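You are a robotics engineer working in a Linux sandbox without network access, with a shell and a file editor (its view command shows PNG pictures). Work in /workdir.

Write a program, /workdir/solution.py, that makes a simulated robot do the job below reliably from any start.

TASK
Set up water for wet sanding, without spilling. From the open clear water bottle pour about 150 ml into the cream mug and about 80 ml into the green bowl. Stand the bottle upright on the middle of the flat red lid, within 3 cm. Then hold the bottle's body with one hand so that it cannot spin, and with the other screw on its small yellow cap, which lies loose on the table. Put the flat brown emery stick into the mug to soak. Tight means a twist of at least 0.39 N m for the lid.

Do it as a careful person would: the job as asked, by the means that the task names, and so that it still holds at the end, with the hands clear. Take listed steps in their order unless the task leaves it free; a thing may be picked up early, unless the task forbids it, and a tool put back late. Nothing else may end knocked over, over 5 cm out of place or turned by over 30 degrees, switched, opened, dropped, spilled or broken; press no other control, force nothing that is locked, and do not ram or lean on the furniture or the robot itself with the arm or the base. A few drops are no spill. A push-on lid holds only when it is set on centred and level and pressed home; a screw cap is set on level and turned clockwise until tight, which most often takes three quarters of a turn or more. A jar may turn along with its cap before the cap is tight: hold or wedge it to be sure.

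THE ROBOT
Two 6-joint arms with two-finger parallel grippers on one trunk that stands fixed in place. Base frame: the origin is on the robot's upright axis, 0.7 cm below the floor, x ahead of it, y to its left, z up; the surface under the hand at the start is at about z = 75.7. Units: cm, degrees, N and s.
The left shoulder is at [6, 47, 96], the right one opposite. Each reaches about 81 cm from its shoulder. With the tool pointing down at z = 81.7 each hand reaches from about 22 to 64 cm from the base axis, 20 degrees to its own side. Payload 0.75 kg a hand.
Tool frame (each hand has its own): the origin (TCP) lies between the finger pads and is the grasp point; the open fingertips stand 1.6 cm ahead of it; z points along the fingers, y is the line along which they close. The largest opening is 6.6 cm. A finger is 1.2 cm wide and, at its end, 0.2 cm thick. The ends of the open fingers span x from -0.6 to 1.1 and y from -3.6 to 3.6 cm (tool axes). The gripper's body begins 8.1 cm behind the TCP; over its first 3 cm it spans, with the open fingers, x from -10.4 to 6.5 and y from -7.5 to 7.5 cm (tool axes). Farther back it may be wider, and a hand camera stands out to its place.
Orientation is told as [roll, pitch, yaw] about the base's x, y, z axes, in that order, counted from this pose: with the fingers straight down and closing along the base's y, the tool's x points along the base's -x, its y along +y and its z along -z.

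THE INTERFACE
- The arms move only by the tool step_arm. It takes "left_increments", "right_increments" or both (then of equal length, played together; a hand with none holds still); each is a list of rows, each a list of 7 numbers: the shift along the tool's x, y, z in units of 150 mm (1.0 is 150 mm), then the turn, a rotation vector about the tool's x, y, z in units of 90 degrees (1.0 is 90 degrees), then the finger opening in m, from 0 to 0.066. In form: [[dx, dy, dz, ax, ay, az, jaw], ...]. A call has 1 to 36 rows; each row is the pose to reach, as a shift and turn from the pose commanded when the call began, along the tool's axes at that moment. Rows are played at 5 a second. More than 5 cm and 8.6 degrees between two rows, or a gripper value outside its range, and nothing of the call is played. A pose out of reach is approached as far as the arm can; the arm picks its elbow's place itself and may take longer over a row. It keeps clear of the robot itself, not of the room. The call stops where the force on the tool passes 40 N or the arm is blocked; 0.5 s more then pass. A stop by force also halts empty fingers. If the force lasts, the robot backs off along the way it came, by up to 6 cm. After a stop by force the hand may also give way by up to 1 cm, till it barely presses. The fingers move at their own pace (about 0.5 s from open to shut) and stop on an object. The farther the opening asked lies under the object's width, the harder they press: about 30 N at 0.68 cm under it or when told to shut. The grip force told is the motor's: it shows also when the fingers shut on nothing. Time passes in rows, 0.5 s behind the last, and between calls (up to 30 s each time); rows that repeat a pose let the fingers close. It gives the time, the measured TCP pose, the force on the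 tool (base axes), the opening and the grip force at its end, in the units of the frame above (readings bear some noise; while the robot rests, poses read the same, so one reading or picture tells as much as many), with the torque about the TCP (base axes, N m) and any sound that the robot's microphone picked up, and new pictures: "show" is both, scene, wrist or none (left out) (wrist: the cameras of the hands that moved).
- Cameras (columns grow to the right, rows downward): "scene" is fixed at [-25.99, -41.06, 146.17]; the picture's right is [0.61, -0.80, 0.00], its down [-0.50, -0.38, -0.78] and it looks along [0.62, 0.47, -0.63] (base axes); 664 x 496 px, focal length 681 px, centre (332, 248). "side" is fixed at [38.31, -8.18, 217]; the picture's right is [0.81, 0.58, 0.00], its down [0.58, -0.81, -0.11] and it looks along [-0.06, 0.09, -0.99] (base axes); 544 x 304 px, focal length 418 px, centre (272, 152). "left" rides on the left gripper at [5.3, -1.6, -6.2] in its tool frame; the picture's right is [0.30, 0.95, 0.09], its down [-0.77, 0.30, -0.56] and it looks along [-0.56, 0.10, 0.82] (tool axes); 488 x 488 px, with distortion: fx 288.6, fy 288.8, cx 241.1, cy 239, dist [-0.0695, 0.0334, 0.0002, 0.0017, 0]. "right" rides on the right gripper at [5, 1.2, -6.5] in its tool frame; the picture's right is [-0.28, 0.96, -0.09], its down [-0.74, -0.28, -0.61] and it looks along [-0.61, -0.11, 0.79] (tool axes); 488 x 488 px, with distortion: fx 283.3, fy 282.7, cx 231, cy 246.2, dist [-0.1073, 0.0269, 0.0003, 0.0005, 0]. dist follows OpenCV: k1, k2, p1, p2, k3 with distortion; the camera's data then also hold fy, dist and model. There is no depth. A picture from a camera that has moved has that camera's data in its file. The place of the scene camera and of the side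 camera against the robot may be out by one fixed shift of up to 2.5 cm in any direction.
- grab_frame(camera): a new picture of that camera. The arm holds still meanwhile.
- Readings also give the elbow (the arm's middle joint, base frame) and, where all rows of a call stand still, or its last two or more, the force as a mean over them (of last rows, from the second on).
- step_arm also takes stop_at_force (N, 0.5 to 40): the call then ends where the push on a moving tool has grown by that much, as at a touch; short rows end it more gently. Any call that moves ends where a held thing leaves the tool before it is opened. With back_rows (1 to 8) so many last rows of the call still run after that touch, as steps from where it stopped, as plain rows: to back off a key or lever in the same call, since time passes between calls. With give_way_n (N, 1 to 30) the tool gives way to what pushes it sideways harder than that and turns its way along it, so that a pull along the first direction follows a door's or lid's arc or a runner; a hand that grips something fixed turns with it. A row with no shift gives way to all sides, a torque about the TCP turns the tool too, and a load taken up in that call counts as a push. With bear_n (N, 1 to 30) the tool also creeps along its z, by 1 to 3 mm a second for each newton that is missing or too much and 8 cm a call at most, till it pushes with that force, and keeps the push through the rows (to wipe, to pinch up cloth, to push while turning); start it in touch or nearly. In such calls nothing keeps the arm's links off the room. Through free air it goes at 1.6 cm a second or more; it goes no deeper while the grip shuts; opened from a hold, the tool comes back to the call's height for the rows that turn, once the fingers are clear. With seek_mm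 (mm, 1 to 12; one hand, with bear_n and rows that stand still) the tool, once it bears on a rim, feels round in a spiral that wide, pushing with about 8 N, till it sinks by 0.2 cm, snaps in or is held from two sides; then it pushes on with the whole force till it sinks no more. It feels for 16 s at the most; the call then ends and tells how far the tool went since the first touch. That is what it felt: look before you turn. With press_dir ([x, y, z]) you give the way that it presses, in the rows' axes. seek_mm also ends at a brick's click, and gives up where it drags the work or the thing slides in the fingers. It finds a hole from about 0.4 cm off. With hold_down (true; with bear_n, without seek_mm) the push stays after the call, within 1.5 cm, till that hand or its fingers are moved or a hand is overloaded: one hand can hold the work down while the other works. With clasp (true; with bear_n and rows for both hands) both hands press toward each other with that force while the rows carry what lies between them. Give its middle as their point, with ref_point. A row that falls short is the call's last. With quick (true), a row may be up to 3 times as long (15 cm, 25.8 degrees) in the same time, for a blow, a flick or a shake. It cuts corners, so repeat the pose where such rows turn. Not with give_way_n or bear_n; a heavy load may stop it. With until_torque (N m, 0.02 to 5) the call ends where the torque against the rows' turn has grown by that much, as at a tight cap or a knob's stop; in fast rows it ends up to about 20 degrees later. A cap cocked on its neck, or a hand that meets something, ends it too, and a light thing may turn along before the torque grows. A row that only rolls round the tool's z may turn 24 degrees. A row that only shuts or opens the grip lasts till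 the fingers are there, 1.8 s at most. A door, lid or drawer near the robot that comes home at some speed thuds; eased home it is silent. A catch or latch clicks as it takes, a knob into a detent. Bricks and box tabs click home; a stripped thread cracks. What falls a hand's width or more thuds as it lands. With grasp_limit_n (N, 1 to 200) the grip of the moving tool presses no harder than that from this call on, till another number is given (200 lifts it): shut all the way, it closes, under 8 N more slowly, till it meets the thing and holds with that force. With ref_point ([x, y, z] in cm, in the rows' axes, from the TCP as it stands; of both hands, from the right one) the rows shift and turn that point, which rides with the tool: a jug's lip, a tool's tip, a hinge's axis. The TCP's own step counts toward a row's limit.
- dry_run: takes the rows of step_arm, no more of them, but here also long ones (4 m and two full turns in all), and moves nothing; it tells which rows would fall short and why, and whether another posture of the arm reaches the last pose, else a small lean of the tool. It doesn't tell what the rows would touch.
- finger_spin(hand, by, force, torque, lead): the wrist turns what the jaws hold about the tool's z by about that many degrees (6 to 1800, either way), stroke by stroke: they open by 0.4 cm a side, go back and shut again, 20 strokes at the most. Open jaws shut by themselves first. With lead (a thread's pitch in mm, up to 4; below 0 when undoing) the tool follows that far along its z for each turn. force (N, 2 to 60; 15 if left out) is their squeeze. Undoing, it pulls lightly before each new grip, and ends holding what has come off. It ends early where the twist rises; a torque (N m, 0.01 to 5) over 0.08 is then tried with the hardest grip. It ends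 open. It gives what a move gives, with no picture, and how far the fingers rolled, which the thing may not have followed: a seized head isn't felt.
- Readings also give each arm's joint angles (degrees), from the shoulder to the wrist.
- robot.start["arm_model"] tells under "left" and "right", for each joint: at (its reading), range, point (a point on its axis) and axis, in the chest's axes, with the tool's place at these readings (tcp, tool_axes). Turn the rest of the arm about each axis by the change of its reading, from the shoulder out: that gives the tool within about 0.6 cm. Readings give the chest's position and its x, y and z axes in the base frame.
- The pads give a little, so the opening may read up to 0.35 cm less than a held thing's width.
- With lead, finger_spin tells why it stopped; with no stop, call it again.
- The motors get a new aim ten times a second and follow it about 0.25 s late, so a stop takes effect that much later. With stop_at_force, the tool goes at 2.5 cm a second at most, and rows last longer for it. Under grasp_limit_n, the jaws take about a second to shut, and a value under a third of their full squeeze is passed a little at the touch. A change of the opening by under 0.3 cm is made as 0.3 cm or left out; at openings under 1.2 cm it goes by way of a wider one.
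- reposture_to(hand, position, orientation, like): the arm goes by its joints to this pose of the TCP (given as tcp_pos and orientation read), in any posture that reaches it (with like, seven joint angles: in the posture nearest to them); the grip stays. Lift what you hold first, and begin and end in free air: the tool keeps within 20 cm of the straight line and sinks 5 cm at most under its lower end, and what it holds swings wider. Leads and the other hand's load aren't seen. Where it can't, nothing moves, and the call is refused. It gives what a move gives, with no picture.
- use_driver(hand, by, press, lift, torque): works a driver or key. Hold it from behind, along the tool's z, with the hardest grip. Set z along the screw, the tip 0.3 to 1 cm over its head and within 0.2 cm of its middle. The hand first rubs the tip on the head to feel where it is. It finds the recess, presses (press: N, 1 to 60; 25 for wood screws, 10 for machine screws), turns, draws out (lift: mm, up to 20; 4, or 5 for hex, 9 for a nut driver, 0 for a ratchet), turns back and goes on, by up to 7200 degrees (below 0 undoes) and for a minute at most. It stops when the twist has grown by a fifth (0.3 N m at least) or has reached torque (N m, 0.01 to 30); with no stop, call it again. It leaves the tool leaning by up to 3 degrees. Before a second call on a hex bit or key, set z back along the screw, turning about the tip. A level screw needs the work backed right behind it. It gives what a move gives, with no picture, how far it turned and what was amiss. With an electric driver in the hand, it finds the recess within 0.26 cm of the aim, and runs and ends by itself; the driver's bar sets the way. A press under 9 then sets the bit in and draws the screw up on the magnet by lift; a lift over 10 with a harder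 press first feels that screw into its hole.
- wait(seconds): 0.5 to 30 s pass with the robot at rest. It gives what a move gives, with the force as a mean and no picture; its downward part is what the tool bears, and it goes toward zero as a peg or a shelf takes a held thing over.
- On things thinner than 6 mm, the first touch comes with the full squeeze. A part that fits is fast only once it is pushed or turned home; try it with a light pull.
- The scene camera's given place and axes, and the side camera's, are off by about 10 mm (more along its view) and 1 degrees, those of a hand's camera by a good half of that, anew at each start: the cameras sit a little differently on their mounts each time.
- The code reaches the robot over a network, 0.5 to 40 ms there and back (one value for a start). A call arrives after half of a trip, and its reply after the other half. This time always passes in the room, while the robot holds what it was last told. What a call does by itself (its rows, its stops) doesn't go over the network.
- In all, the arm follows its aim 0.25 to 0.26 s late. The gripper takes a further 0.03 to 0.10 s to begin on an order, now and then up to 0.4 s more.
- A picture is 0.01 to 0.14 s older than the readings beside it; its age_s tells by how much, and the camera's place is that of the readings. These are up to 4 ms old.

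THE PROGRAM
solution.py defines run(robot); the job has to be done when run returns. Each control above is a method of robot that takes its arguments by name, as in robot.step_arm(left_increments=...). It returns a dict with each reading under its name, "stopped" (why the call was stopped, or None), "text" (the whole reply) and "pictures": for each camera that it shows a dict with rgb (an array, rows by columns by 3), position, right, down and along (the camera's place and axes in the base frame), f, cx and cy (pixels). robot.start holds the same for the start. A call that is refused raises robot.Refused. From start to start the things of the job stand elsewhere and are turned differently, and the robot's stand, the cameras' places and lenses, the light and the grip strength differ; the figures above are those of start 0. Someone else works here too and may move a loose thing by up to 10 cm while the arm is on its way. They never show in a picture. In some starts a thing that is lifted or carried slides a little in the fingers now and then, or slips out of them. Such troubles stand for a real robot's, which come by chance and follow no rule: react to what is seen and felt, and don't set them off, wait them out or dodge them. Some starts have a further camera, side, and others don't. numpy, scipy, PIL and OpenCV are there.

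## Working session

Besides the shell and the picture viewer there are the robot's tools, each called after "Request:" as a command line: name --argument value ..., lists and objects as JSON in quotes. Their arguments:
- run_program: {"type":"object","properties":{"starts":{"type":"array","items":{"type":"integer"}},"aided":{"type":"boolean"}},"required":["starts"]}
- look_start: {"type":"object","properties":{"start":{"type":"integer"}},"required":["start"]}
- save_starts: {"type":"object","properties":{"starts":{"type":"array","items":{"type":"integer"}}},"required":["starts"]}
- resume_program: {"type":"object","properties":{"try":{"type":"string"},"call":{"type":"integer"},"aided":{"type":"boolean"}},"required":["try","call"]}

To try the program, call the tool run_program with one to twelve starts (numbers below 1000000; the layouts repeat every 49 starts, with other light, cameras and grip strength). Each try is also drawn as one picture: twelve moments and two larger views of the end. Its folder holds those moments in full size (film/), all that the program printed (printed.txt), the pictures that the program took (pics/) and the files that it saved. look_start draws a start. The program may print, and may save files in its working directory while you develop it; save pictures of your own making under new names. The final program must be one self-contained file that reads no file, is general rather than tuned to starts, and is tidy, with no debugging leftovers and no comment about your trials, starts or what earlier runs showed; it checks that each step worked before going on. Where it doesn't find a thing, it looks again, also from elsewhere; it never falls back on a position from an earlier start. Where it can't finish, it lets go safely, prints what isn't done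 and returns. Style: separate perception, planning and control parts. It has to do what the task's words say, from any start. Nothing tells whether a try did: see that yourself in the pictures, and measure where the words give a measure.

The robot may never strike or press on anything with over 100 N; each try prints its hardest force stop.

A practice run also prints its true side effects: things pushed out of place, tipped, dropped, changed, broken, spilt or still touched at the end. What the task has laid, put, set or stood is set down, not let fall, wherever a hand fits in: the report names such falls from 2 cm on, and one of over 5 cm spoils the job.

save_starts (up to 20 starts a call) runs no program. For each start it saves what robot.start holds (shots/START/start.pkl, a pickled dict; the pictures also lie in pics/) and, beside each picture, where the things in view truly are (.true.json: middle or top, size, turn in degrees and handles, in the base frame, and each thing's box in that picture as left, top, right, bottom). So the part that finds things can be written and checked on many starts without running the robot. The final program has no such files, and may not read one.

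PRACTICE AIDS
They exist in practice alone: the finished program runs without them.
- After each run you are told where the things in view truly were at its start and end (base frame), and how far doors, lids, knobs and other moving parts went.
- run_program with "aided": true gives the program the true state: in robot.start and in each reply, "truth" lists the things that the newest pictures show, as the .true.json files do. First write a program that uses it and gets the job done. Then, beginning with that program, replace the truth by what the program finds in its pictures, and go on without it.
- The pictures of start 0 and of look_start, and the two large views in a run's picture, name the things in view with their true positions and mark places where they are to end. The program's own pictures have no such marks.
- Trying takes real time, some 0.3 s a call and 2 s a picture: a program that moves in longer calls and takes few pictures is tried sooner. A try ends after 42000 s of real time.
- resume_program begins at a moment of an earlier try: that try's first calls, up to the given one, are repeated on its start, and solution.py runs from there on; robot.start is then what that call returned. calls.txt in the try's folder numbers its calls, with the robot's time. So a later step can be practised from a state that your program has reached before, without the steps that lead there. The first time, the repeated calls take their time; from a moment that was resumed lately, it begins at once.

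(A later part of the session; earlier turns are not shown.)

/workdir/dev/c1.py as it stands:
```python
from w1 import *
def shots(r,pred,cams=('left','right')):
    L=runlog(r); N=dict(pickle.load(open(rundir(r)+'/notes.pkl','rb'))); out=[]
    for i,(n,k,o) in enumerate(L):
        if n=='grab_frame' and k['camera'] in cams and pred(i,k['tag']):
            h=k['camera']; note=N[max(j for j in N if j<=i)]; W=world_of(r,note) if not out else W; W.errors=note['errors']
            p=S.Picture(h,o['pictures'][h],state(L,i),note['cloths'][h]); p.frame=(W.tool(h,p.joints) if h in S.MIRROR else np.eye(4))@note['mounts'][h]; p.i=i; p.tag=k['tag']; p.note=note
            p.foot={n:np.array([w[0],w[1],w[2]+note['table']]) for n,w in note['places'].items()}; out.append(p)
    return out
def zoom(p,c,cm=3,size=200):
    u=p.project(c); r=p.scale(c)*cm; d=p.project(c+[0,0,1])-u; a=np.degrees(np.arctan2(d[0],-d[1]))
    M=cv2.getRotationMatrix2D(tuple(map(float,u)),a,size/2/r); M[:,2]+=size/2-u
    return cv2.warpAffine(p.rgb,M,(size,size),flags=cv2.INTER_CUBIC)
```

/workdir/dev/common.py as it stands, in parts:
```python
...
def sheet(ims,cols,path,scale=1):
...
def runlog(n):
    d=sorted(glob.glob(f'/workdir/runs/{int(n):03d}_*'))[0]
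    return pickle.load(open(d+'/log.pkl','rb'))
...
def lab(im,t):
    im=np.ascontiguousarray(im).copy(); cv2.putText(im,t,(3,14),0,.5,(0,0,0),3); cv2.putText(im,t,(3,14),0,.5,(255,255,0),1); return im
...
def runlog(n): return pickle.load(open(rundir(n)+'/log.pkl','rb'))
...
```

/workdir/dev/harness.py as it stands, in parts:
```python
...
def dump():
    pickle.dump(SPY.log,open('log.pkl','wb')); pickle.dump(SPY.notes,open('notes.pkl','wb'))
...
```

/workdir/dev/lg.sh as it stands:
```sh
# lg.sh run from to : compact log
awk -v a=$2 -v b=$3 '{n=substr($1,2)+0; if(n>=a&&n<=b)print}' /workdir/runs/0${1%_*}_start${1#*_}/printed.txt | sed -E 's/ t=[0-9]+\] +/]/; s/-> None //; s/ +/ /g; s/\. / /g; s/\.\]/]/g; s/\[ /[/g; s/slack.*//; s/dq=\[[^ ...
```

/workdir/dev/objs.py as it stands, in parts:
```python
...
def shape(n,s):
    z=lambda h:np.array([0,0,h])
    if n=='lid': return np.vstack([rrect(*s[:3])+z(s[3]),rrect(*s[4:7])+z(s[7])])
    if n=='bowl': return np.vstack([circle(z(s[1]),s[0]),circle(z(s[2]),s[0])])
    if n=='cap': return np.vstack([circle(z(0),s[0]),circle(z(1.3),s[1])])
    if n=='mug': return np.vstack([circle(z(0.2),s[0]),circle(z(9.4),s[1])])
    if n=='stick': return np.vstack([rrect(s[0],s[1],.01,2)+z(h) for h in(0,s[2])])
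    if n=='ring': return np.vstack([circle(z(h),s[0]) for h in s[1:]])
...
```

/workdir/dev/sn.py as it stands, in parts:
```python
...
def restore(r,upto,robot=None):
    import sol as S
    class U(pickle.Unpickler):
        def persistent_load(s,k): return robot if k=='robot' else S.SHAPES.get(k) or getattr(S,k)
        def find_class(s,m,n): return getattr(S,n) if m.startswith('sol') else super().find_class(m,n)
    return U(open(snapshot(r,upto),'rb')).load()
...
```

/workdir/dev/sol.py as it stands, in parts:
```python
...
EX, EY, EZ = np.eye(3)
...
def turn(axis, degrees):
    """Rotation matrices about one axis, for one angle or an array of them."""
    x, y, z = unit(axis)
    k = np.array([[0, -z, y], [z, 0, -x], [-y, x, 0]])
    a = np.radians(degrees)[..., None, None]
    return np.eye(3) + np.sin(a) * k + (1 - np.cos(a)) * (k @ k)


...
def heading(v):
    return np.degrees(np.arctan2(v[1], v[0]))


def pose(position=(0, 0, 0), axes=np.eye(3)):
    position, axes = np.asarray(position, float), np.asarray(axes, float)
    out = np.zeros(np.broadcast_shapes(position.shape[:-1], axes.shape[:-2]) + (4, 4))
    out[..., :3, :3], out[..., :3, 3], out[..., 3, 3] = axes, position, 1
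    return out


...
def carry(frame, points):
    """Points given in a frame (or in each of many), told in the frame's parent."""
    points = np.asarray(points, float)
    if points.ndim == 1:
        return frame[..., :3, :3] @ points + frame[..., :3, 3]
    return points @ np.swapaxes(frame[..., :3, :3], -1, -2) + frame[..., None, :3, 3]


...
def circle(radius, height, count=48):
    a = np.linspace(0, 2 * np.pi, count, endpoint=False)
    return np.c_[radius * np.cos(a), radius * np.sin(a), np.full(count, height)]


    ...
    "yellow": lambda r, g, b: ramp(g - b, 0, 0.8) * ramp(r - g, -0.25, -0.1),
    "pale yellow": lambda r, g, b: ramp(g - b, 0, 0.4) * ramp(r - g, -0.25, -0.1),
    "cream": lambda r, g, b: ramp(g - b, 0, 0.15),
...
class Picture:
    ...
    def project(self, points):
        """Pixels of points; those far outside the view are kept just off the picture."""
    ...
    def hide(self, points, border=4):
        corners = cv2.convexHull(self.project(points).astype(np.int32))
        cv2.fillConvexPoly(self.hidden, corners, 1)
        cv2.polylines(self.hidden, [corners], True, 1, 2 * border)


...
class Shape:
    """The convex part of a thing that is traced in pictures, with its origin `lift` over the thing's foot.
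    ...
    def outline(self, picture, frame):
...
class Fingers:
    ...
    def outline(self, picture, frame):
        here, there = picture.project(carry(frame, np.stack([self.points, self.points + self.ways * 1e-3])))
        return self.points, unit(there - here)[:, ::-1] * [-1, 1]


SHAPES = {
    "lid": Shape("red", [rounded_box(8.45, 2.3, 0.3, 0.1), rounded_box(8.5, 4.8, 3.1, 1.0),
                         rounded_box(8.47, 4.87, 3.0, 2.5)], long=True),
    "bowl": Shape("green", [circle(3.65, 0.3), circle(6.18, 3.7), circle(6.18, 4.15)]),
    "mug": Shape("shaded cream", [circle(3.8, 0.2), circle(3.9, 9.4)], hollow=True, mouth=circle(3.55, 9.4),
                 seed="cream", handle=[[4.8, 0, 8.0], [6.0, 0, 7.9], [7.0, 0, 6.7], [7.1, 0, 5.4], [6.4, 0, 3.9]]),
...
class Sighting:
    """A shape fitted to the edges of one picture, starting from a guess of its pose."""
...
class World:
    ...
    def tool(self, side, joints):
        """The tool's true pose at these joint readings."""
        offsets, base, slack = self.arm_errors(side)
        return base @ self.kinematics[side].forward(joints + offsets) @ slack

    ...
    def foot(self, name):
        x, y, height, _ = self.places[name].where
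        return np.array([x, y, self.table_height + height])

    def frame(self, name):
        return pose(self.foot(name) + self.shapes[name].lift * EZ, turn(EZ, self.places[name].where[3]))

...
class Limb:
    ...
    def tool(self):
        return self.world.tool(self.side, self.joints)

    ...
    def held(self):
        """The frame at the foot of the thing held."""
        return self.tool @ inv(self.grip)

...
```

```bash
cd /workdir/dev; for n in 1 2 4 6; do echo == $n; grep -E 'REL|FAILED|bring.*cap.*->' /workdir/runs/028_start$n/printed.txt | sed -E 's/ t=[0-9]+//; s/np.float64//; s/array//; s/ +/ /g; s/[()]//g; s/REL //' | cut -c1-130; done
```

```text
== 1
[74] bringcap, ., bottle -> left,Plan6.6 left #30 [66. 28. 65. 2. 69. 6.] 
[80] hover True, 0.89, [-0.04, 0.02, 1.26] [-0. 0.03 1.16] tilt 0.6 true [ 0.2 -0.2 1.1] 2 0
[83] dab True, 0.79, [ 0.21, -0.57, 0.54] [ 0.19 -0.3 0.53] tilt 1.4 true [ 0.2 -0.4 0.6] 1 1
[87] hover True, 0.86, [-0. , 0.11, 1.04] [-0.08 -0.17 1.12] tilt 1.5 true [ 0. -0.3 1.1] 3 0
[90] dab True, 0.83, [ 0.05, -0.24, 0.57] [ 0.08 -0.24 0.51] tilt 2.0 true [ 0.2 -0.3 0.6] 1 0
[95] hover True, 0.93, [ 0.04, -0.15, 0.94] [ 0.01 -0.11 0.95] tilt 2.1 true [ 0.1 -0.2 1. ] 2 0
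[98] dab True, 0.86, [-0.01, -0.26, 0.59] [ 0.06 -0.08 0.53] tilt 2.7 true [ 0.2 -0.3 0.5] 2 0
[102] hover True, 0.97, [0.31, 0.26, 0.6 ] [0.27 0.05 0.58] tilt 2.5 true [0.3 0.1 0.6] 4 0
[105] dab True, 0.76, [ 0.19, -0.16, 0.56] [0.15 0.16 0.56] tilt 2.2 true [ 0.4 -0.1 0.6] 1 1
[109] hover True, 0.72, [-0.07, 0.83, 0.74] [-0.04 0.61 0.79] tilt 2.4 true [0.2 0.4 0.7] 2 0
[112] dab True, 0.66, [-0.05, 0.31, 0.66] [0.02 0.5 0.61] tilt 2.6 true [0.2 0.2 0.6] 0 1
[116] hover True, 0.86, [-0.11, 0.53, 0.81] [-0.11 0.27 0.82] tilt 2.9 true [0.1 0.1 0.8] 2 0
[119] dab True, 0.64, [-0.08, -0.05, -0.01] [-0.13 0.14 -0.17] tilt 2.9 true [ 0.1 -0.1 -0.1] 1 1
[123] hover True, 0.97, [-0.2 , 0.05, 0.61] [-0.13 -0.37 0.72] tilt 3.5 true [ 0.1 -0.6 0.6] 2 0
[126] dab True, 0.93, [-0.05, -0.33, 0.62] [-0.1 -0.38 0.66] tilt 2.8 true [ 0.2 -0.6 0.5] 1 0
[130] hover True, 0.93, [ 0.17, -0.23, 0.72] [ 0.13 -0.16 0.82] tilt 3.6 true [ 0.4 -0.5 0.7] 2 0
[133] dab True, 0.9, [ 0.14, -0.18, 0.75] [ 0.18 -0.19 0.72] tilt 3.2 true [ 0.5 -0.5 0.5] 0 0
[158] bringcap, ., bottle -> right,Plan2.0 right #0 [62. 24. 71. -1. 87. 59.] cpu 1.1
[163] hover True, 0.55, [0.11, 0.01, 0.93] [ 0.1 -0.05 0.78] tilt 0.2 true [ 0.3 -0.1 0.8] 4 0
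[166] dab True, 0.59, [0.25, 0.02, 0.52] [ 0.24 -0.12 0.41] tilt 1.3 true [0.3 0.1 0.4] 10 0
[170] hover True, 0.55, [-0.16, -0.07, 1.09] [-0.14 0.07 1.01] tilt 0.4 true [0. 0.1 1.1] 12 0
[173] dab True, 0.45, [-0.08, 0.23, 0.49] [-0.23 0.13 0.44] tilt 1.3 true [0. 0.2 0.5] 5 0
[178] hover True, 0.62, [-0.3 , 0.02, 1.06] [-0.12 0.03 1. ] tilt 0.7 true [0.1 0. 1. ] 5 0
[181] dab True, 0.55, [ 0.01, -0.01, 0.53] [ 0.06 -0.02 0.46] tilt 1.1 true [0.3 0. 0.6] 2 0
[185] hover True, 0.62, [ 0.05, -0.13, 1.03] [ 0. -0.07 1.01] tilt 0.6 true [ 0.2 -0.1 1.2] 5 0
[188] dab True, 0.55, [ 0.13, 0.21, -0.38] [-0.03 0.07 -0.4 ] tilt 0.4 true [ 0. 0. -0.1] 0 0
[192] hover True, 0, [-0.4 , -0.04, 0.75] [-0.4 -0.03 0.75] tilt 0.8 true [-0.3 0.4 1.1] 1 0
[195] dab True, 0, [-0.42, -0.04, 0.39] [-0.42 -0.04 0.39] tilt 1.4 true [-0.3 0.3 0.8] 1 0
[199] hover True, 0.52, [-0.22, -0.28, 0.92] [-0.19 0.05 0.89] tilt 1.1 true [0. 0.1 1.2] 0 0
[202] dab True, 0, [-0.26, -0.02, -0.12] [-0.26 -0.02 -0.12] tilt 0.7 true [ 0. 0.1 -0.1] 1 1
[206] hover True, 0.72, [ 0.03, -0.15, 1.01] [0.09 0.28 1.06] tilt 0.6 true [0.3 0.3 1.1] 1 0
[209] dab True, 0.66, [0.11, 0.45, 0.53] [0.14 0.36 0.67] tilt 1.1 true [0.3 0.4 0.7] 0 0
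[213] hover True, 0.72, [0.07, 0.54, 1.12] [0. 0.6 1.1] tilt 0.7 true [0.2 0.6 1.1] 1 0
[216] dab True, 0.59, [0.05, 0.73, 0.57] [0.13 0.73 0.66] tilt 0.5 true [0.3 0.7 0.7] 0 0
[218] FAILED 125 the cap could not be taken in a way that serves
== 2
[85] bringcap, ., bottle -> left,Plan7.9 left #29 [65. 34. 52. 4. 73. -7.] 
[93] hover True, 0.87, [-0.09, -0.19, 1.4 ] [-0.09 -0.03 1.5 ] tilt 1.1 true [ 0.2 -0.4 1.2] 2 0
[96] dab True, 0.86, [0.03, 0.05, 0.73] [ 0.04 -0.01 0.8 ] tilt 1.0 true [ 0.2 -0.3 0.6] 1 0
[100] hover True, 0.9, [ 0.23, -0.04, 0.95] [ 0.18 -0.01 0.94] tilt 0.7 true [ 0.4 -0.3 0.7] 2 0
[103] dab True, 0.9, [0.01, 0.15, 0.9 ] [0.14 0.09 0.85] tilt 0.5 true [ 0.2 -0.3 0.6] 1 0
[108] hover True, 0.93, [0.01, 0.06, 0.87] [-0.08 0.12 0.9 ] tilt 1.3 true [ 0.1 -0.2 0.6] 2 0
[111] dab True, 0.86, [-0.07, 0.18, 0.91] [-0.11 0.13 0.88] tilt 0.4 true [ 0.1 -0.3 0.6] 1 0
[115] hover True, 0.79, [0.18, 0.07, 1.22] [0.21 0.1 1.21] tilt 1.8 true [ 0.4 -0.3 0.9] 2 0
[118] dab True, 0.9, [0.31, 0.1 , 0.86] [0.28 0.1 0.87] tilt 0.6 true [ 0.5 -0.2 0.6] 1 0
[122] hover True, 0.86, [-0.2 , 0.43, 1.09] [-0.18 0.46 1.03] tilt 2.2 true [0.1 0. 0.7] 2 0
[125] dab True, 0.86, [-0.1 , 0.47, 0.86] [-0.12 0.43 0.86] tilt 1.1 true [0.1 0.1 0.6] 1 0
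[129] hover True, 0.86, [-0.31, 0.14, 0.89] [-0.25 0.18 0.88] tilt 2.2 true [ 0. -0.2 0.6] 2 0
[132] dab True, 0.86, [-0.18, 0.03, 0.92] [-0.24 0.11 0.89] tilt 1.0 true [ 0. -0.4 0.6] 1 0
[136] hover True, 0.79, [-0.26, -0.01, 1.12] [-0.26 -0.13 1.13] tilt 2.5 true [ 0. -0.5 0.9] 2 0
[139] dab True, 0.9, [-0.07, -0.26, 0.86] [-0.11 -0.25 0.86] tilt 1.5 true [ 0.1 -0.6 0.6] 1 0
[143] hover True, 0.79, [0.2 , 0.07, 0.85] [0.24 0.04 0.94] tilt 3.3 true [ 0.5 -0.3 0.6] 3 0
[146] dab True, 0.93, [ 0.27, -0.17, 0.9 ] [0.23 0.02 0.88] tilt 1.5 true [ 0.5 -0.4 0.6] 1 0
[177] bringcap, ., bottle -> right,Plan1.7 right #35 [57. 19. 74. 6. 85. 70.] cpu 1.1
[182] hover True, 0.67, [-0.17, 0.26, 1.05] [-0.16 0.26 1. ] tilt 0.2 true [0. 0.3 1.1] 0 0
[185] dab True, 0.55, [-0.18, 0.16, 0.45] [-0.16 0.14 0.38] tilt 1.1 true [0. 0.2 0.6] 1 0
[189] hover True, 0.52, [ 0.21, -0.29, 0.89] [ 0.15 -0.22 0.85] tilt 0.3 true [ 0.3 -0.2 1.1] 0 0
[192] dab True, 0.69, [0.22, 0.03, 0.43] [ 0.3 -0.18 0.39] tilt 1.0 true [ 0.4 -0.2 0.5] 10 0
[197] hover True, 0.6, [ 0.28, -0.13, 1.29] [ 0.27 -0.03 1.32] tilt 0.7 true [0.4 0. 1.4] 10 0
[200] dab True, 0.55, [ 0.1 , -0.08, -0.32] [-0.08 -0.02 -0.36] tilt 0.8 true [-0.1 -0.1 -0.1] 1 1
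[204] hover True, 0.63, [-0.46, 0.16, 1.43] [-0.34 0.31 1.41] tilt 0.8 true [-0.2 0.2 1.6] 1 0
[207] dab True, 0, [-0.64, 0.46, 0.73] [-0.64 0.46 0.73] tilt 1.2 true [-0.2 0.4 0.6] 0 0
[211] hover True, 0, [-0.96, 0.52, 1.58] [-0.96 0.52 1.58] tilt 0.6 true [-0.4 0.2 1.3] 1 0
[214] dab True, 0, [-0.61, 0.36, 0.5 ] [-0.61 0.36 0.5 ] tilt 0.8 true [-0.4 0.3 0.6] 1 0
[218] hover True, 0.66, [-0.25, 0.07, 1.36] [-0.33 0.02 1.33] tilt 0.8 true [-0.1 -0.1 1.4] 1 0
[221] dab True, 0.59, [-0.25, 0.1 , 0.34] [-0.34 0.01 0.31] tilt 0.7 true [-0.2 0.1 0.4] 7 0
[225] hover True, 0.72, [-0.24, -0.12, 1.35] [-0.09 -0.01 1.32] tilt 0.5 true [ 0.1 -0.1 1.4] 8 0
[228] dab True, 0.59, [-0.15, 0.05, 0.39] [ 0.01 -0.04 0.41] tilt 0.6 true [0.1 0. 0.5] 7 1
[232] hover True, 0.67, [0.18, 0.28, 1.41] [0.02 0.32 1.41] tilt 0.7 true [0.2 0.3 1.5] 8 0
[235] dab True, 0.59, [0.14, 0.27, 0.24] [0.08 0.27 0.21] tilt 0.7 true [0.1 0.2 0.6] 1 0
[237] FAILED 125 the cap could not be taken in a way that serves
== 4
[74] bringcap, ., bottle -> left,Plan4.8 left #29 [63. 26. 65. 0. 70. -8.] 
[80] hover True, 0.97, [0.15, 0.03, 0.94] [0.15 0.02 1.01] tilt 0.2 true [ 0.3 -0.2 0.9] 1 0
[83] dab True, 0.93, [ 0.04, -0.05, 0.62] [ 0.15 -0.02 0.73] tilt 1.0 true [ 0.3 -0.3 0.7] 1 0
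[87] hover True, 0.83, [-0.06, -0.04, 1.27] [-0.12 -0.05 1.27] tilt 0.6 true [ 0. -0.3 1.2] 1 0
[90] dab True, 0.97, [ 0.05, -0.31, 0.69] [ 0.06 -0.1 0.68] tilt 1.4 true [ 0.2 -0.4 0.6] 1 1
[95] hover True, 0.9, [0.01, 0.11, 1.22] [ 0.03 -0.08 1.13] tilt 1.0 true [ 0.2 -0.3 1.1] 2 0
[98] dab True, 0.93, [-0.01, -0. , 0.66] [-0.04 -0.02 0.65] tilt 1.1 true [ 0.1 -0.2 0.6] 1 0
[102] hover True, 0.93, [0.21, 0.09, 1.18] [0.22 0.1 1.27] tilt 1.2 true [ 0.4 -0.1 1.2] 2 0
[105] dab True, 0.86, [ 0.15, -0.12, 0.71] [0.16 0.13 0.68] tilt 1.4 true [ 0.4 -0.3 0.6] 1 1
[109] hover True, 0.9, [-0.01, 0.65, 1.53] [-0.01 0.35 1.5 ] tilt 1.6 true [0.1 0.2 1.5] 2 0
[112] dab True, 0.66, [0.01, 0.23, 0.69] [-0.05 0.44 0.65] tilt 1.2 true [0.2 0.1 0.6] 0 1
[116] hover True, 0.9, [-0.23, 0.15, 1.24] [-0.21 0.02 1.29] tilt 1.7 true [ 0. -0.2 1.2] 1 0
[119] dab True, 0.79, [-0.18, -0.15, 0.7 ] [-0.27 -0.08 0.72] tilt 1.5 true [ 0. -0.4 0.6] 2 0
[123] hover True, 0.9, [-0.18, -0.13, 1.31] [-0.14 -0.25 1.27] tilt 2.3 true [ 0. -0.5 1.3] 3 0
[126] dab True, 0.83, [-0.29, -0.23, 0.57] [-0.26 -0.29 0.6 ] tilt 1.4 true [-0.1 -0.5 0.6] 2 0
[130] hover True, 0.87, [ 0.16, -0.14, 1.37] [ 0.24 -0.13 1.26] tilt 2.1 true [ 0.4 -0.4 1.3] 3 0
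[133] dab True, 0.93, [ 0.26, -0.35, 0.6 ] [ 0.14 -0.1 0.68] tilt 1.7 true [ 0.4 -0.4 0.6] 2 0
[161] bringcap, ., bottle -> right,Plan3.6 right #35 [60. 31. 55. 1. 96. 70.] cpu 1.2
[166] hover True, 0.7, [ 0.16, -0.01, 1.11] [0.07 0.02 1.02] tilt 0.4 true [0.3 0. 0.8] 0 0
[169] dab True, 0.79, [-0.03, 0.04, 0.89] [0.08 0.07 0.79] tilt 1.9 true [0.3 0.1 0.6] 1 0
[173] hover True, 0.69, [-0.18, 0.21, 1.02] [-0.19 0.13 0.94] tilt 0.7 true [0.1 0.1 0.8] 0 0
[176] dab True, 0.72, [-0.06, 0.02, 0.73] [-0.1 0.1 0.67] tilt 2.1 true [0.2 0.1 0.6] 1 0
[181] hover True, 0.67, [0.08, 0.08, 1.1 ] [0.14 0.03 1.09] tilt 0.9 true [0.3 0. 1.1] 0 0
[184] dab True, 0.72, [ 0.13, -0.06, 0.63] [ 0.09 -0.08 0.63] tilt 2.0 true [ 0.3 -0.1 0.6] 1 0
[188] hover True, 0.72, [0.05, 0.09, 1.04] [0.01 0.13 0.99] tilt 1.0 true [0.2 0.1 1. ] 1 0
[191] dab True, 0.72, [-0.09, 0.07, 0.58] [-0.06 0.08 0.57] tilt 2.1 true [0.2 0.1 0.6] 1 0
[195] hover True, 0.62, [-0.45, 0.09, 0.85] [-0.44 0.04 0.86] tilt 0.8 true [-0.2 0. 0.8] 2 0
[198] dab True, 0.66, [-0.28, 0.11, 0.51] [-0.28 0.06 0.49] tilt 1.7 true [-0.1 0.1 0.6] 1 0
[202] hover True, 0.66, [-0.04, -0.31, 0.85] [-0.04 -0.26 0.83] tilt 0.7 true [ 0.2 -0.3 0.9] 2 0
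[205] dab True, 0.66, [-0.01, -0.23, 0.49] [-0.03 -0.25 0.51] tilt 1.9 true [ 0.2 -0.3 0.6] 1 0
[209] hover True, 0.62, [ 0.16, -0.33, 1.05] [ 0.16 -0.3 1.1 ] tilt 0.8 true [ 0.4 -0.3 1.1] 2 0
[212] dab True, 0.66, [ 0.18, -0.33, 0.51] [ 0.2 -0.35 0.55] tilt 1.9 true [ 0.4 -0.4 0.6] 1 0
[216] hover True, 0.79, [ 0.3 , -0.1 , 0.73] [ 0.28 -0.1 0.8 ] tilt 0.3 true [ 0.5 -0.1 0.8] 2 0
[219] dab True, 0.72, [ 0.22, -0.07, 0.66] [ 0.23 -0.08 0.71] tilt 1.9 true [ 0.4 -0.2 0.6] 1 0
[221] FAILED 125 the cap could not be taken in a way that serves
== 6
[160] FAILED 110 the cap could not be brought to the bottle
[165] FAILED 90 the right arm is held up on its way
[294] FAILED 125 the cap could not be brought to the bottle
```

```bash
cd /workdir/dev; sh lg.sh 28_6 130 166 'line\(|set_jaw'; echo; sh lg.sh 28_6 270 295 'line\(|set_jaw'
```

```text
[130]l travel([41.2 15 75.9 39.1 86 -34.1])  q=[41 15 76 38 86 -34] F=[-14.4, 11.4, -7.4] jaw=4.58 0.0 
[134]l travel([14.1 -22.4 127.1 79.2 70.5 88.7])  q=[14 -22 127 79 70 88] F=[13.4, -3.0, 1.6] jaw=4.58 0.0 
[139]l travel([113.5 7.6 77 -51.8 102.8 -10.1])  q=[114 7 77 -52 103 -10] F=[6.5, 14.1, -8.1] jaw=4.58 0.1 
[144]l travel([-17.3 -26.4 100.4 66.8 97 145.8])  q=[-17 -26 100 66 96 145] F=[10.9, 2.7, 8.5] jaw=4.58 0.0 
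[147]find(bottle) bottle [-2.4 3.1 -2 ] le5si6; 
[147]take(cap, .)
[147]take(cap, .) -> (right,(3.7 right #10)) 
[148]l travel([10 -35 115 66.4 40 145.3])  q=[10 -35 115 66 40 145] F=[11.5, -0.3, 9.2] jaw=4.58 0.0 
[149]r travel([60.2 8.2 91.7 17.2 55.9 -46 ])  q=[60 8 91 17 57 -46] F=[-1.5, -4.7, 2.9] jaw=3.06 12.9 
[152]glance(right, bottle) -> False bottle [-4.2 6.7 -2 ] si8; 
[152]find(bottle)
[153]l travel([35.5 -15.4 138.6 98.2 50.8 68.5])  q=[36 -16 138 98 50 69] F=[0.8, -0.1, 7.7] jaw=4.58 0.0 
[157]l travel([23 0.9 78.7 39.8 106.4 -40.6])  q=[23 0 79 40 107 -40] F=[-12.5, 4.2, -8.1] jaw=4.58 0.0 
[160]find(bottle) bottle [-4.2 6.7 -2 ] le5sc6si7; 
[160]bring(cap, ., bottle) RAISED Failed('the cap could not be brought to the bottle')
[160]FAILED 110 the cap could not be brought to the bottle
[160]bring(cap, ., bottle)
[160]take(cap, .)
[160]set_down(right, (14.3 right #863))
[161]l travel([10 -35 115 39.9 40 -40.5])  q=[10 -35 115 39 40 -40] F=[12.1, -0.6, 8.9] jaw=4.58 0.1 
[162]STOP stopped in row 21 (right hand): the force on the tool passed its limit at 51 N (the readings are from after the stop); the commanded pose is now the measured one
[163]STOP stopped in row 8 (right hand): the force on the tool passed its limit at 43 N (the readings are from after the stop); the commanded pose is now the measured one
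[164]STOP stopped in row 11 (right hand): the force on the tool passed its limit at 40 N (the readings are from after the stop); the commanded pose is now the measured one
[165]STOP stopped in row 15 (right hand): the force on the tool passed its limit at 40 N (the readings are from after the stop); the commanded pose is now the measured one
[165]r travel([53.8 28 105.8 -27.5 41.2 85.8]) RAISED Failed('the right arm is held up on its way')
[165]set_down(right, (14.3 right #863)) RAISED Failed('the right arm is held up on its way')
[165]take(cap, .) RAISED Failed('the right arm is held up on its way')
[165]bring(cap, ., bottle) RAISED Failed('the right arm is held up on its way')
[165]FAILED 90 the right arm is held up on its way
[165]bring(cap, ., bottle)
[165]take(cap, .)
[165]set_down(right, (17.5 right #149))
[166]r travel([52.1 42.7 77.3 -0.3 39.6 4.1])  q=[52 42 77 -0 40 4] F=[-12.0, -14.4, 3.6] jaw=3.06 12.4 

[272]l travel([131.7 -33.2 68.8 -25.2 102.4 121.9])  q=[135 -33 68 -28 104 123] F=[0.9, -5.4, -9.2] jaw=4.58 0.0 
[275]find(bottle) bottle [-12.8 7.4 -2 ] si7; 1.0
[275]take(cap, .)
[275]take(cap, .) -> (right,(6.0 right #15)) 
[277]l travel([10 -35 115 -27.8 40 123.1])  q=[9 -35 116 -26 40 123] F=[2.3, -0.7, -6.7] jaw=4.58 0.0 
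[278]r travel([66.6 12.9 90.2 41.8 68.6 -97.8])  q=[66 13 90 42 69 -98] F=[-0.9, -3.1, 3.5] jaw=3.08 12.9 
[281]glance(right, bottle) -> False bottle [-12.8 7.4 -2 ] ; 
[281]find(bottle)
[282]l travel([34.6 26.8 85.5 69.7 102.9 40.5])  q=[35 26 86 69 103 40] F=[-14.7, 10.0, -0.6] jaw=4.58 0.1 
[286]l travel([44.6 4.8 80.8 32.4 81.8 -135 ])  q=[44 5 81 32 82 -135] F=[5.2, -3.1, -3.8] jaw=4.58 0.1 
[290]TEXT step_arm ["left hand out of reach, approached as far as the arm can: row 18 (row 18: the arm can't take that pose from this posture; short by 0.5 cm and 1.0 degrees)"]
[291]l travel([55.9 -5.8 77.7 -154.8 -68.1 -52.5])  q=[56 -7 79 -155 -68 -53] F=[2.2, 0.1, -9.4] jaw=4.58 0.0 
[294]find(bottle) bottle [-0.8 -0.3 -2 ] le7si8; 
[294]bring(cap, ., bottle) RAISED Failed('the cap could not be brought to the bottle')
[294]FAILED 125 the cap could not be brought to the bottle
```

```bash
cd /workdir/dev; cat w1.py | head -40; cat > k1.py <<'EOF'
from c1 import *
from sn import outline
import sol as S
def truth_at(L,i):
    T={}
    for t in L[i][2].get('truth') or []:
        if t['name']=='water bottle': T['bottle']=t
        if t['name']=='lid' and t['size'][0]<6: T['cap']=t
    return T
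def data(r):
    L=runlog(r); out=[]
    for p in shots(r,lambda i,t:t in('hover','dab')):
        load,grip=p.note['grips'][p.source]
        if load!='cap': continue
        p.tool=p.frame@np.linalg.inv(p.note['mounts'][p.source]); p.held=p.tool@np.linalg.inv(grip); p.T=truth_at(L,p.i); p.run=r
        for sign in(1,-1): p.hide(S.carry(p.tool,(S.FINGER_CORNERS+S.EY*p.jaw/2)*[1,sign,1]))
        out.append(p)
    return out
if __name__=='__main__':
    D=sum((data(r) for r in('28_1','28_2','28_4')),[]); pickle.dump(D,open('/tmp/k1.pkl','wb')); ims=[]
    for p in [D[i] for i in (0,11,16,23,24,32,48,53)]:
        c=S.Sighting(p,S.SHAPES['cap'],p.held@S.pose(S.SHAPES['cap'].lift*S.EZ),24); p.hide(S.carry(c.frame,c.shape.points),3)
        b=S.Sighting(p,S.SHAPES['bottle'],S.pose(p.foot['bottle']+S.SHAPES['bottle'].lift*S.EZ),30)
        im=cv2.resize(p.rgb,None,fx=2,fy=2,interpolation=cv2.INTER_CUBIC)
        for s,col in((c,(255,0,0)),(b,(0,255,255))):
            for q in p.project(S.carry(s.frame,list(s.shape.outline(p,s.frame))[0])): cv2.circle(im,tuple(((q*2+.5)*16).astype(int).tolist()),14,col,-1,cv2.LINE_AA,4)
        u=(p.project(c.frame[:3,3]-.9*S.EZ)*2).astype(int); ims.append(lab(im[u[1]-190:u[1]+190,u[0]-190:u[0]+190].copy(),f'{p.run} {p.i} {p.tag} {b.fit:.2f} {b.cover:.2f}'))
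    sheet(ims,4,'/tmp/a.png')
EOF
grep -n "def sheet\|def lab" -A3 common.py; python3 k1.py
```

```text
from common import *
import sol as S, pickle
def pours(run):
    L=runlog(run); N=dict(pickle.load(open(rundir(run)+'/notes.pkl','rb')))
    out={}
    for v in ('mug','bowl'):
        idx=[i for i,(n,k,o) in enumerate(L) if n=='grab_frame' and k['tag']=='pour:'+v]
        if not idx: continue
        side=L[idx[0]][1]['camera']
        allidx=[i for i,(n,k,o) in enumerate(L) if n=='grab_frame' and k['tag'] in ('pour:'+v,f'pour:{v}/glance:{v}') and k['camera']==side]
        note=N[max(i for i in N if i<idx[0])]
        P=[]
        for i in allidx:
            p=S.Picture(side,L[i][2]['pictures'][side],state(L,i),note['cloths'][side]); p.frame=note['frames'][side]; p.i=i; p.clock=state(L,i)['clock']; p.state=state(L,i); P.append(p)
        w=note['places'][v]
        out[v]=(P,np.array([w[0],w[1],note['table']+w[2]]),note)
    return out
def crop(p,foot,v,size=240):
    c=foot+[0,0,{'mug':7,'bowl':3}[v]]; u=p.project(c); r=p.scale(c)*{'mug':6,'bowl':7.5}[v]
    M=np.array([[size/2/r,0,size/2-u[0]*size/2/r],[0,size/2/r,size/2-u[1]*size/2/r]])
    return cv2.warpAffine(p.rgb,M,(size,size),flags=cv2.INTER_CUBIC),M
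if __name__=='__main__':
  for v in ('mug','bowl'):
    ims=[]
    for r in ('17_52','17_62','17_68','17_77'):
        P,foot,note=pours(r)[v]
        d=P[0].frame[:3,3]-foot-[0,0,{'mug':9.5,'bowl':4.2}[v]]; print(r,v,len(P),np.linalg.norm(d),np.degrees(np.arcsin(d[2]/np.linalg.norm(d))))
        for k in (1,-10,-7,-5,-3,-1): ims.append(lab(crop(P[k],foot,v)[0],f'{r} {k}'))
    sheet(ims,6,f'/tmp/w_{v}.png')
def world_of(run,note):
    st=runlog(run)[0][2]
    W=S.World({h:S.Kinematics(h,st) for h in S.MIRROR}); W.errors=note['errors']; W.table[0,0]=note['table']
    for n,w in note['places'].items(): W.put(n,*w)
    W.handles=note['handles']; return W
def noted(r,pred):
    L=runlog(r); N=dict(pickle.load(open(rundir(r)+'/notes.pkl','rb'))); out=[]
    for j,note in N.items():
        for h,F in note['frames'].items():
            I=[i for i in range(max(j-3,1),j+1) if L[i][0]=='grab_frame' and L[i][1]['camera']==h]
            if I and note['cloths'] and pred(L[I[-1]][1]['tag'],h):
15:def sheet(ims,cols,path,scale=1):
16-    h=max(i.shape[0] for i in ims); w=max(i.shape[1] for i in ims)
17-    rows=(len(ims)+cols-1)//cols
18-    S=np.zeros((rows*h,cols*w,3),np.uint8)
--
33:def lab(im,t):
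34-    im=np.ascontiguousarray(im).copy(); cv2.putText(im,t,(3,14),0,.5,(0,0,0),3); cv2.putText(im,t,(3,14),0,.5,(255,255,0),1); return im
35-def truth(o):
36-    T={}
```

View /tmp/a.png

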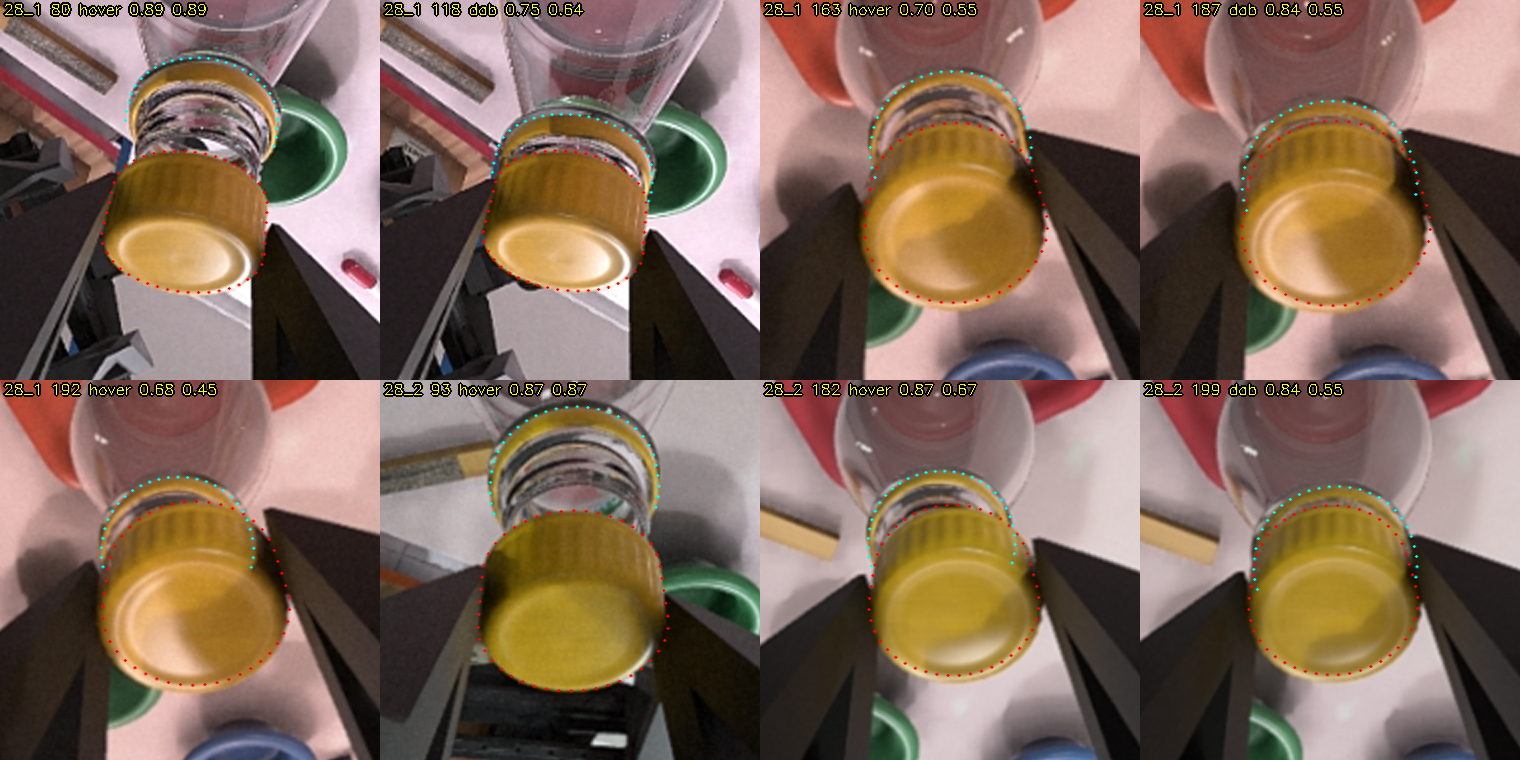

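```bash
cd /workdir/dev; cat > k2.py <<'EOF'
from k1 import *
from sol import *
D=pickle.load(open('/tmp/k1.pkl','rb'))
for p in D: p.h0=p.hidden.copy()
def ev(cr=1.5,ch=1.3,cc=.12,rr=1.6,r0=19.65,r1=20.05,col='pale yellow',show=False):
    cap=Shape('yellow',[circle(cr,.05),circle(cr,ch-.15),circle(cr-cc,ch)]); ring=Shape(col,[circle(rr,r0),circle(rr,r1)],hollow=True); R={}
    for p in D:
        if len(p.T)<2: continue
        p.hidden=p.h0.copy(); c=Sighting(p,cap,p.held@pose(cap.lift*EZ),24); p.hide(carry(c.frame,cap.points),3)
        b=Sighting(p,ring,pose(p.foot['bottle']+ring.lift*EZ),24)
        if not b.good: continue
        B=p.T['bottle']; t=np.subtract(p.T['cap']['centre'],B['centre'])-[0,0,10.7]
        e=c.frame[:3,3]+(0.675-cap.lift)*EZ-(b.frame[:3,3]+(20.7+.675-ring.lift)*EZ)
        a=turn(EZ,heading(b.frame[:3,3]-p.frame[:3,3]))
        if B['tilt']==0: R.setdefault((p.source,p.run),[]).append([*(e-t)@a,c.fit,b.fit,*carry(inv(p.tool),c.frame[:3,3])])
    for k,v in sorted(R.items()): v=np.array(v); print('  ',k,len(v),v.mean(0).round(2),v.std(0)[:3].round(2))
if __name__=='__main__':
    for kw in ({},dict(ch=1.4),dict(rr=1.55),dict(col='yellow'),dict(col='yellow',rr=1.55,ch=1.4)): print(kw); ev(**kw)
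    print(D[0].T)
EOF
python3 k2.py
```

```text
{}
   ('left', '28_1') 12 [-0.22  0.    0.04  0.87  0.88  0.25 -0.04  1.49] [0.1  0.05 0.09]
   ('left', '28_2') 16 [-0.38  0.02  0.23  0.93  0.88  0.38 -0.03  1.29] [0.05 0.05 0.04]
   ('left', '28_4') 13 [-0.24 -0.01  0.    0.89  0.9   0.08 -0.02  1.34] [0.06 0.03 0.08]
   ('right', '28_1') 15 [-0.16 -0.05 -0.11  0.79  0.77 -0.03  0.05  0.86] [0.06 0.06 0.15]
   ('right', '28_2') 13 [-0.12 -0.04 -0.22  0.79  0.8   0.15  0.04  1.2 ] [0.06 0.07 0.14]
   ('right', '28_4') 16 [-0.26 -0.04  0.11  0.92  0.82  0.04  0.01  0.89] [0.05 0.04 0.09]
{'ch': 1.4}
   ('left', '28_1') 12 [ 0.02 -0.02 -0.17  0.83  0.88  0.08  0.    1.73] [0.12 0.03 0.09]
   ('left', '28_2') 16 [-0.21  0.02  0.03  0.86  0.88  0.28  0.01  1.49] [0.06 0.05 0.05]
   ('left', '28_4') 13 [-0.09 -0.02 -0.19  0.86  0.9  -0.01 -0.    1.53] [0.07 0.03 0.08]
   ('right', '28_1') 15 [-0.08 -0.05 -0.28  0.78  0.77 -0.11  0.04  0.97] [0.07 0.06 0.16]
   ('right', '28_2') 12 [-0.04 -0.03 -0.39  0.79  0.8   0.08  0.03  1.32] [0.06 0.07 0.16]
   ('right', '28_4') 16 [-0.2  -0.04 -0.04  0.91  0.82 -0.02  0.01  0.99] [0.05 0.04 0.1 ]
{'rr': 1.55}
   ('left', '28_1') 12 [-0.01  0.   -0.15  0.87  0.88  0.25 -0.04  1.49] [0.11 0.05 0.09]
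   ('left', '28_2') 16 [-0.16  0.02 -0.03  0.93  0.87  0.38 -0.03  1.29] [0.05 0.05 0.04]
   ('left', '28_4') 13 [-0.05 -0.01 -0.22  0.89  0.9   0.08 -0.02  1.34] [0.07 0.03 0.09]
   ('right', '28_1') 15 [-0.07 -0.04 -0.21  0.79  0.76 -0.03  0.05  0.86] [0.07 0.06 0.18]
   ('right', '28_2') 13 [-0.04 -0.03 -0.32  0.79  0.76  0.15  0.04  1.2 ] [0.06 0.06 0.11]
   ('right', '28_4') 16 [-0.13 -0.04 -0.08  0.92  0.8   0.04  0.01  0.89] [0.05 0.04 0.11]
{'col': 'yellow'}
   ('left', '28_1') 12 [-0.31 -0.03  0.05  0.87  0.81  0.25 -0.04  1.49] [0.09 0.05 0.09]
   ('left', '28_2') 16 [-0.37  0.02  0.23  0.93  0.91  0.38 -0.03  1.29] [0.05 0.05 0.04]
   ('left', '28_4') 13 [-0.24 -0.01  0.    0.89  0.92  0.08 -0.02  1.34] [0.06 0.03 0.08]
   ('right', '28_1') 15 [-0.17 -0.04 -0.1   0.79  0.71 -0.03  0.05  0.86] [0.09 0.05 0.17]
   ('right', '28_2') 12 [-0.11 -0.03 -0.22  0.8   0.73  0.14  0.04  1.2 ] [0.05 0.06 0.13]
   ('right', '28_4') 16 [-0.27 -0.03  0.13  0.92  0.78  0.04  0.01  0.89] [0.03 0.04 0.11]
{'col': 'yellow', 'rr': 1.55, 'ch': 1.4}
   ('left', '28_1') 12 [ 0.16 -0.05 -0.36  0.83  0.81  0.08  0.    1.73] [0.12 0.03 0.09]
   ('left', '28_2') 16 [-0.    0.02 -0.23  0.86  0.9   0.28  0.01  1.49] [0.06 0.05 0.04]
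   ('left', '28_4') 13 [ 0.11 -0.02 -0.42  0.86  0.91 -0.01 -0.    1.53] [0.07 0.03 0.09]
   ('right', '28_1') 15 [-0.01 -0.03 -0.33  0.78  0.73 -0.11  0.04  0.97] [0.1  0.07 0.21]
   ('right', '28_2') 12 [ 0.04 -0.02 -0.47  0.79  0.67  0.08  0.03  1.32] [0.05 0.07 0.08]
   ('right', '28_4') 16 [-0.11 -0.03 -0.15  0.91  0.75 -0.02  0.01  0.99] [0.04 0.04 0.11]
{'bottle': {'name': 'water bottle', 'centre': [27.7, -5.5, 87.1], 'size': [6.4, 6.4, 21.3], 'yaw': -130.0, 'tilt': 0, 'foot_top_z': [76.5, 97.8]}, 'cap': {'name': 'lid', 'centre': [27.9, -5.7, 98.9], 'size': [3.2, 3.2, 1.3], 'yaw': 129.0, 'tilt': 2, 'foot_top_z': [98.2, 99.6]}}
```

```bash
cd /workdir/dev; sh lg.sh 28_6 28 112 'line\(|set_jaw|travel|take\(' | cut -c1-150; grep -n "^\[16[0-2] " /workdir/runs/028_start6/printed.txt | grep find | cut -c1-400
```

```text
[31]glance(left, bottle) -> True bottle [-0.3 -0.2 0.1] le9sc7si6; 
[33]glance(left, bottle) -> True bottle [-0.3 -0.1 0.1] le9; 
[35]reach(left, bottle, (0.8 left #0), 6.60) -> True 
[36]grasp(left, bottle) grip [0.07 0 10.04] 
[41]glance(left, lid) -> False bottle [17.4 4.1 -9 ] ; 
[41]find(lid)
[45]find(lid) bottle [17.4 4.1 -9 ] ; 
[45]bring(bottle, ., lid) -> (left,(0.4 left #20)) 
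[45]set_down(left, (0.4 left #20))
[50]let_go(left)
[56]glance(left, bottle) -> True bottle [-0.3 -0.1 0.2] le8sc5si8; 
[56]bring(cap, ., bottle)
[56]pick_up(cap, (17.2 left #4))
[56]reach(left, cap, (17.2 left #4), 4.60)
[61]glance(left, cap) -> True bottle [-0.3 -0 0.2] si8; 
[63]glance(left, cap) -> True bottle [-0.3 -0 0.2] si8; 
[66]reach(left, cap, (17.2 left #4), 4.60) -> True 
[67]grasp(left, cap) grip [-0.29 0 1.88] 
[68]set_down(left, (14.4 left #173))
[72]let_go(left)
[75]pick_up(cap, (9.2 right #4))
[76]reach(right, cap, (9.2 right #4), 4.60)
[81]glance(right, cap) -> True bottle [-0.3 -0 0.2] si6; 
[83]glance(right, cap) -> True bottle [-0.3 -0 0.2] si6; 
[89]reach(right, cap, (9.2 right #4), 4.60) -> True 
[90]grasp(right, cap) grip [-0.35 0 1.86] 
[95]glance(right, bottle) -> True bottle [3.2 13.7 -2.1] ri6; 
[99]glance(right, bottle) -> False bottle [6.5 9.3 -2.1] sc8; 
[99]find(bottle)
126:[160 t=285]   find(bottle) -> None lid [-0.2  0.  -0.9] ; bowl [-0.2  0.1  0.2] ; mug [-0.5 -0.2  0.2] ri4; cap [ 16.4   1.7 -24. ] ; bottle [-4.2  6.7 -2. ] le5sc6si7; stick [-0.2  0.   0.2]  
```

```bash
cd /workdir/dev; python3 - <<'EOF'
from sn import *
from common import *
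import sol as S
ims=[]
for upto in (95,99):
    j=restore('28_6',upto); W=j.world
    print(upto,[(m.name,m.where.round(1),[(s.picture.source,round(s.cover,2),round(s.fit,2)) for s in m.sightings]) for m in W.marks if m.name=='bottle'][-4:])
    for s in W.places['bottle'].sightings: ims.append(lab(outline(s,8,400),f'{upto} {s.picture.source}'))
L=runlog('28_6')
for i in (93,94,95):
    for c,d in L[i][2]['pictures'].items(): ims.append(lab(d['rgb'],f'{i} {c}'))
sheet(ims,3,'/tmp/a.png',.7)
EOF
```

```text
Traceback (most recent call last):
  File "<stdin>", line 6, in <module>
  File "/workdir/dev/sn.py", line 27, in restore
    return U(open(snapshot(r,upto),'rb')).load()
                  ~~~~~~~~^^^^^^^^
  File "/workdir/dev/sn.py", line 7, in snapshot
    j=replay(r,upto,mod); M=importlib.import_module(mod); os.makedirs('/workdir/snaps',exist_ok=True)
  File "/workdir/dev/rp.py", line 24, in replay
    try: S.run(Replay(r,upto))
         ~~~~~^^^^^^^^^^^^^^^^
  File "/workdir/dev/sol028.py", line 1902, in run
    job.attempt(steps[0][1])
    ~~~~~~~~~~~^^^^^^^^^^^^^
  File "/workdir/dev/sol028.py", line 1881, in attempt
    return step()
  File "/workdir/dev/sol028.py", line 1696, in pour
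    arm, plan = self.bring("bottle", pouring(self.arms.values(), vessel), vessel)
                ~~~~~~~~~~^^^^^^^^^^^^^^^^^^^^^^^^^^^^^^^^^^^^^^^^^^^^^^^^^^^^^^^
  File "/workdir/dev/sol028.py", line 1645, in bring
    arm.travel(plan.joints[0])
    ~~~~~~~~~~^^^^^^^^^^^^^^^^
  File "/workdir/dev/sol028.py", line 1425, in travel
    self.glide(corners, (2.0 if self.load else 3.2) / (1 + attempt))
    ~~~~~~~~~~^^^^^^^^^^^^^^^^^^^^^^^^^^^^^^^^^^^^^^^^^^^^^^^^^^^^^^
  File "/workdir/dev/sol028.py", line 1401, in glide
    self.play(np.stack([np.interp(times, done, angles) for angles in path.T], axis=1), free)
    ~~~~~~~~~^^^^^^^^^^^^^^^^^^^^^^^^^^^^^^^^^^^^^^^^^^^^^^^^^^^^^^^^^^^^^^^^^^^^^^^^^^^^^^^
  File "/workdir/dev/rp.py", line 20, in f
    try: return g(a,*r,**k)
                ~^^^^^^^^^^
  File "/workdir/dev/sol028.py", line 1378, in play
    stopped = self.step(moves)["stopped"]
              ~~~~~~~~~^^^^^^^
  File "/workdir/dev/sol028.py", line 1362, in step
    return self.call("step_arm", **{self.side + "_increments": rows.round(6).tolist()}, **options)
           ~~~~~~~~~^^^^^^^^^^^^^^^^^^^^^^^^^^^^^^^^^^^^^^^^^^^^^^^^^^^^^^^^^^^^^^^^^^^^^^^^^^^^^^
  File "/workdir/dev/sol028.py", line 1352, in call
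    reply = self.link.call(name, **arguments)
  File "/workdir/dev/sol028.py", line 1321, in call
    reply = getattr(self.robot, name)(**arguments)
  File "/workdir/dev/rp.py", line 11, in f
    assert s.L[s.i][0]==name,(s.i,name); return s.L[s.i][2]
           ^^^^^^^^^^^^^^^^^
AssertionError: (39, 'step_arm')
```

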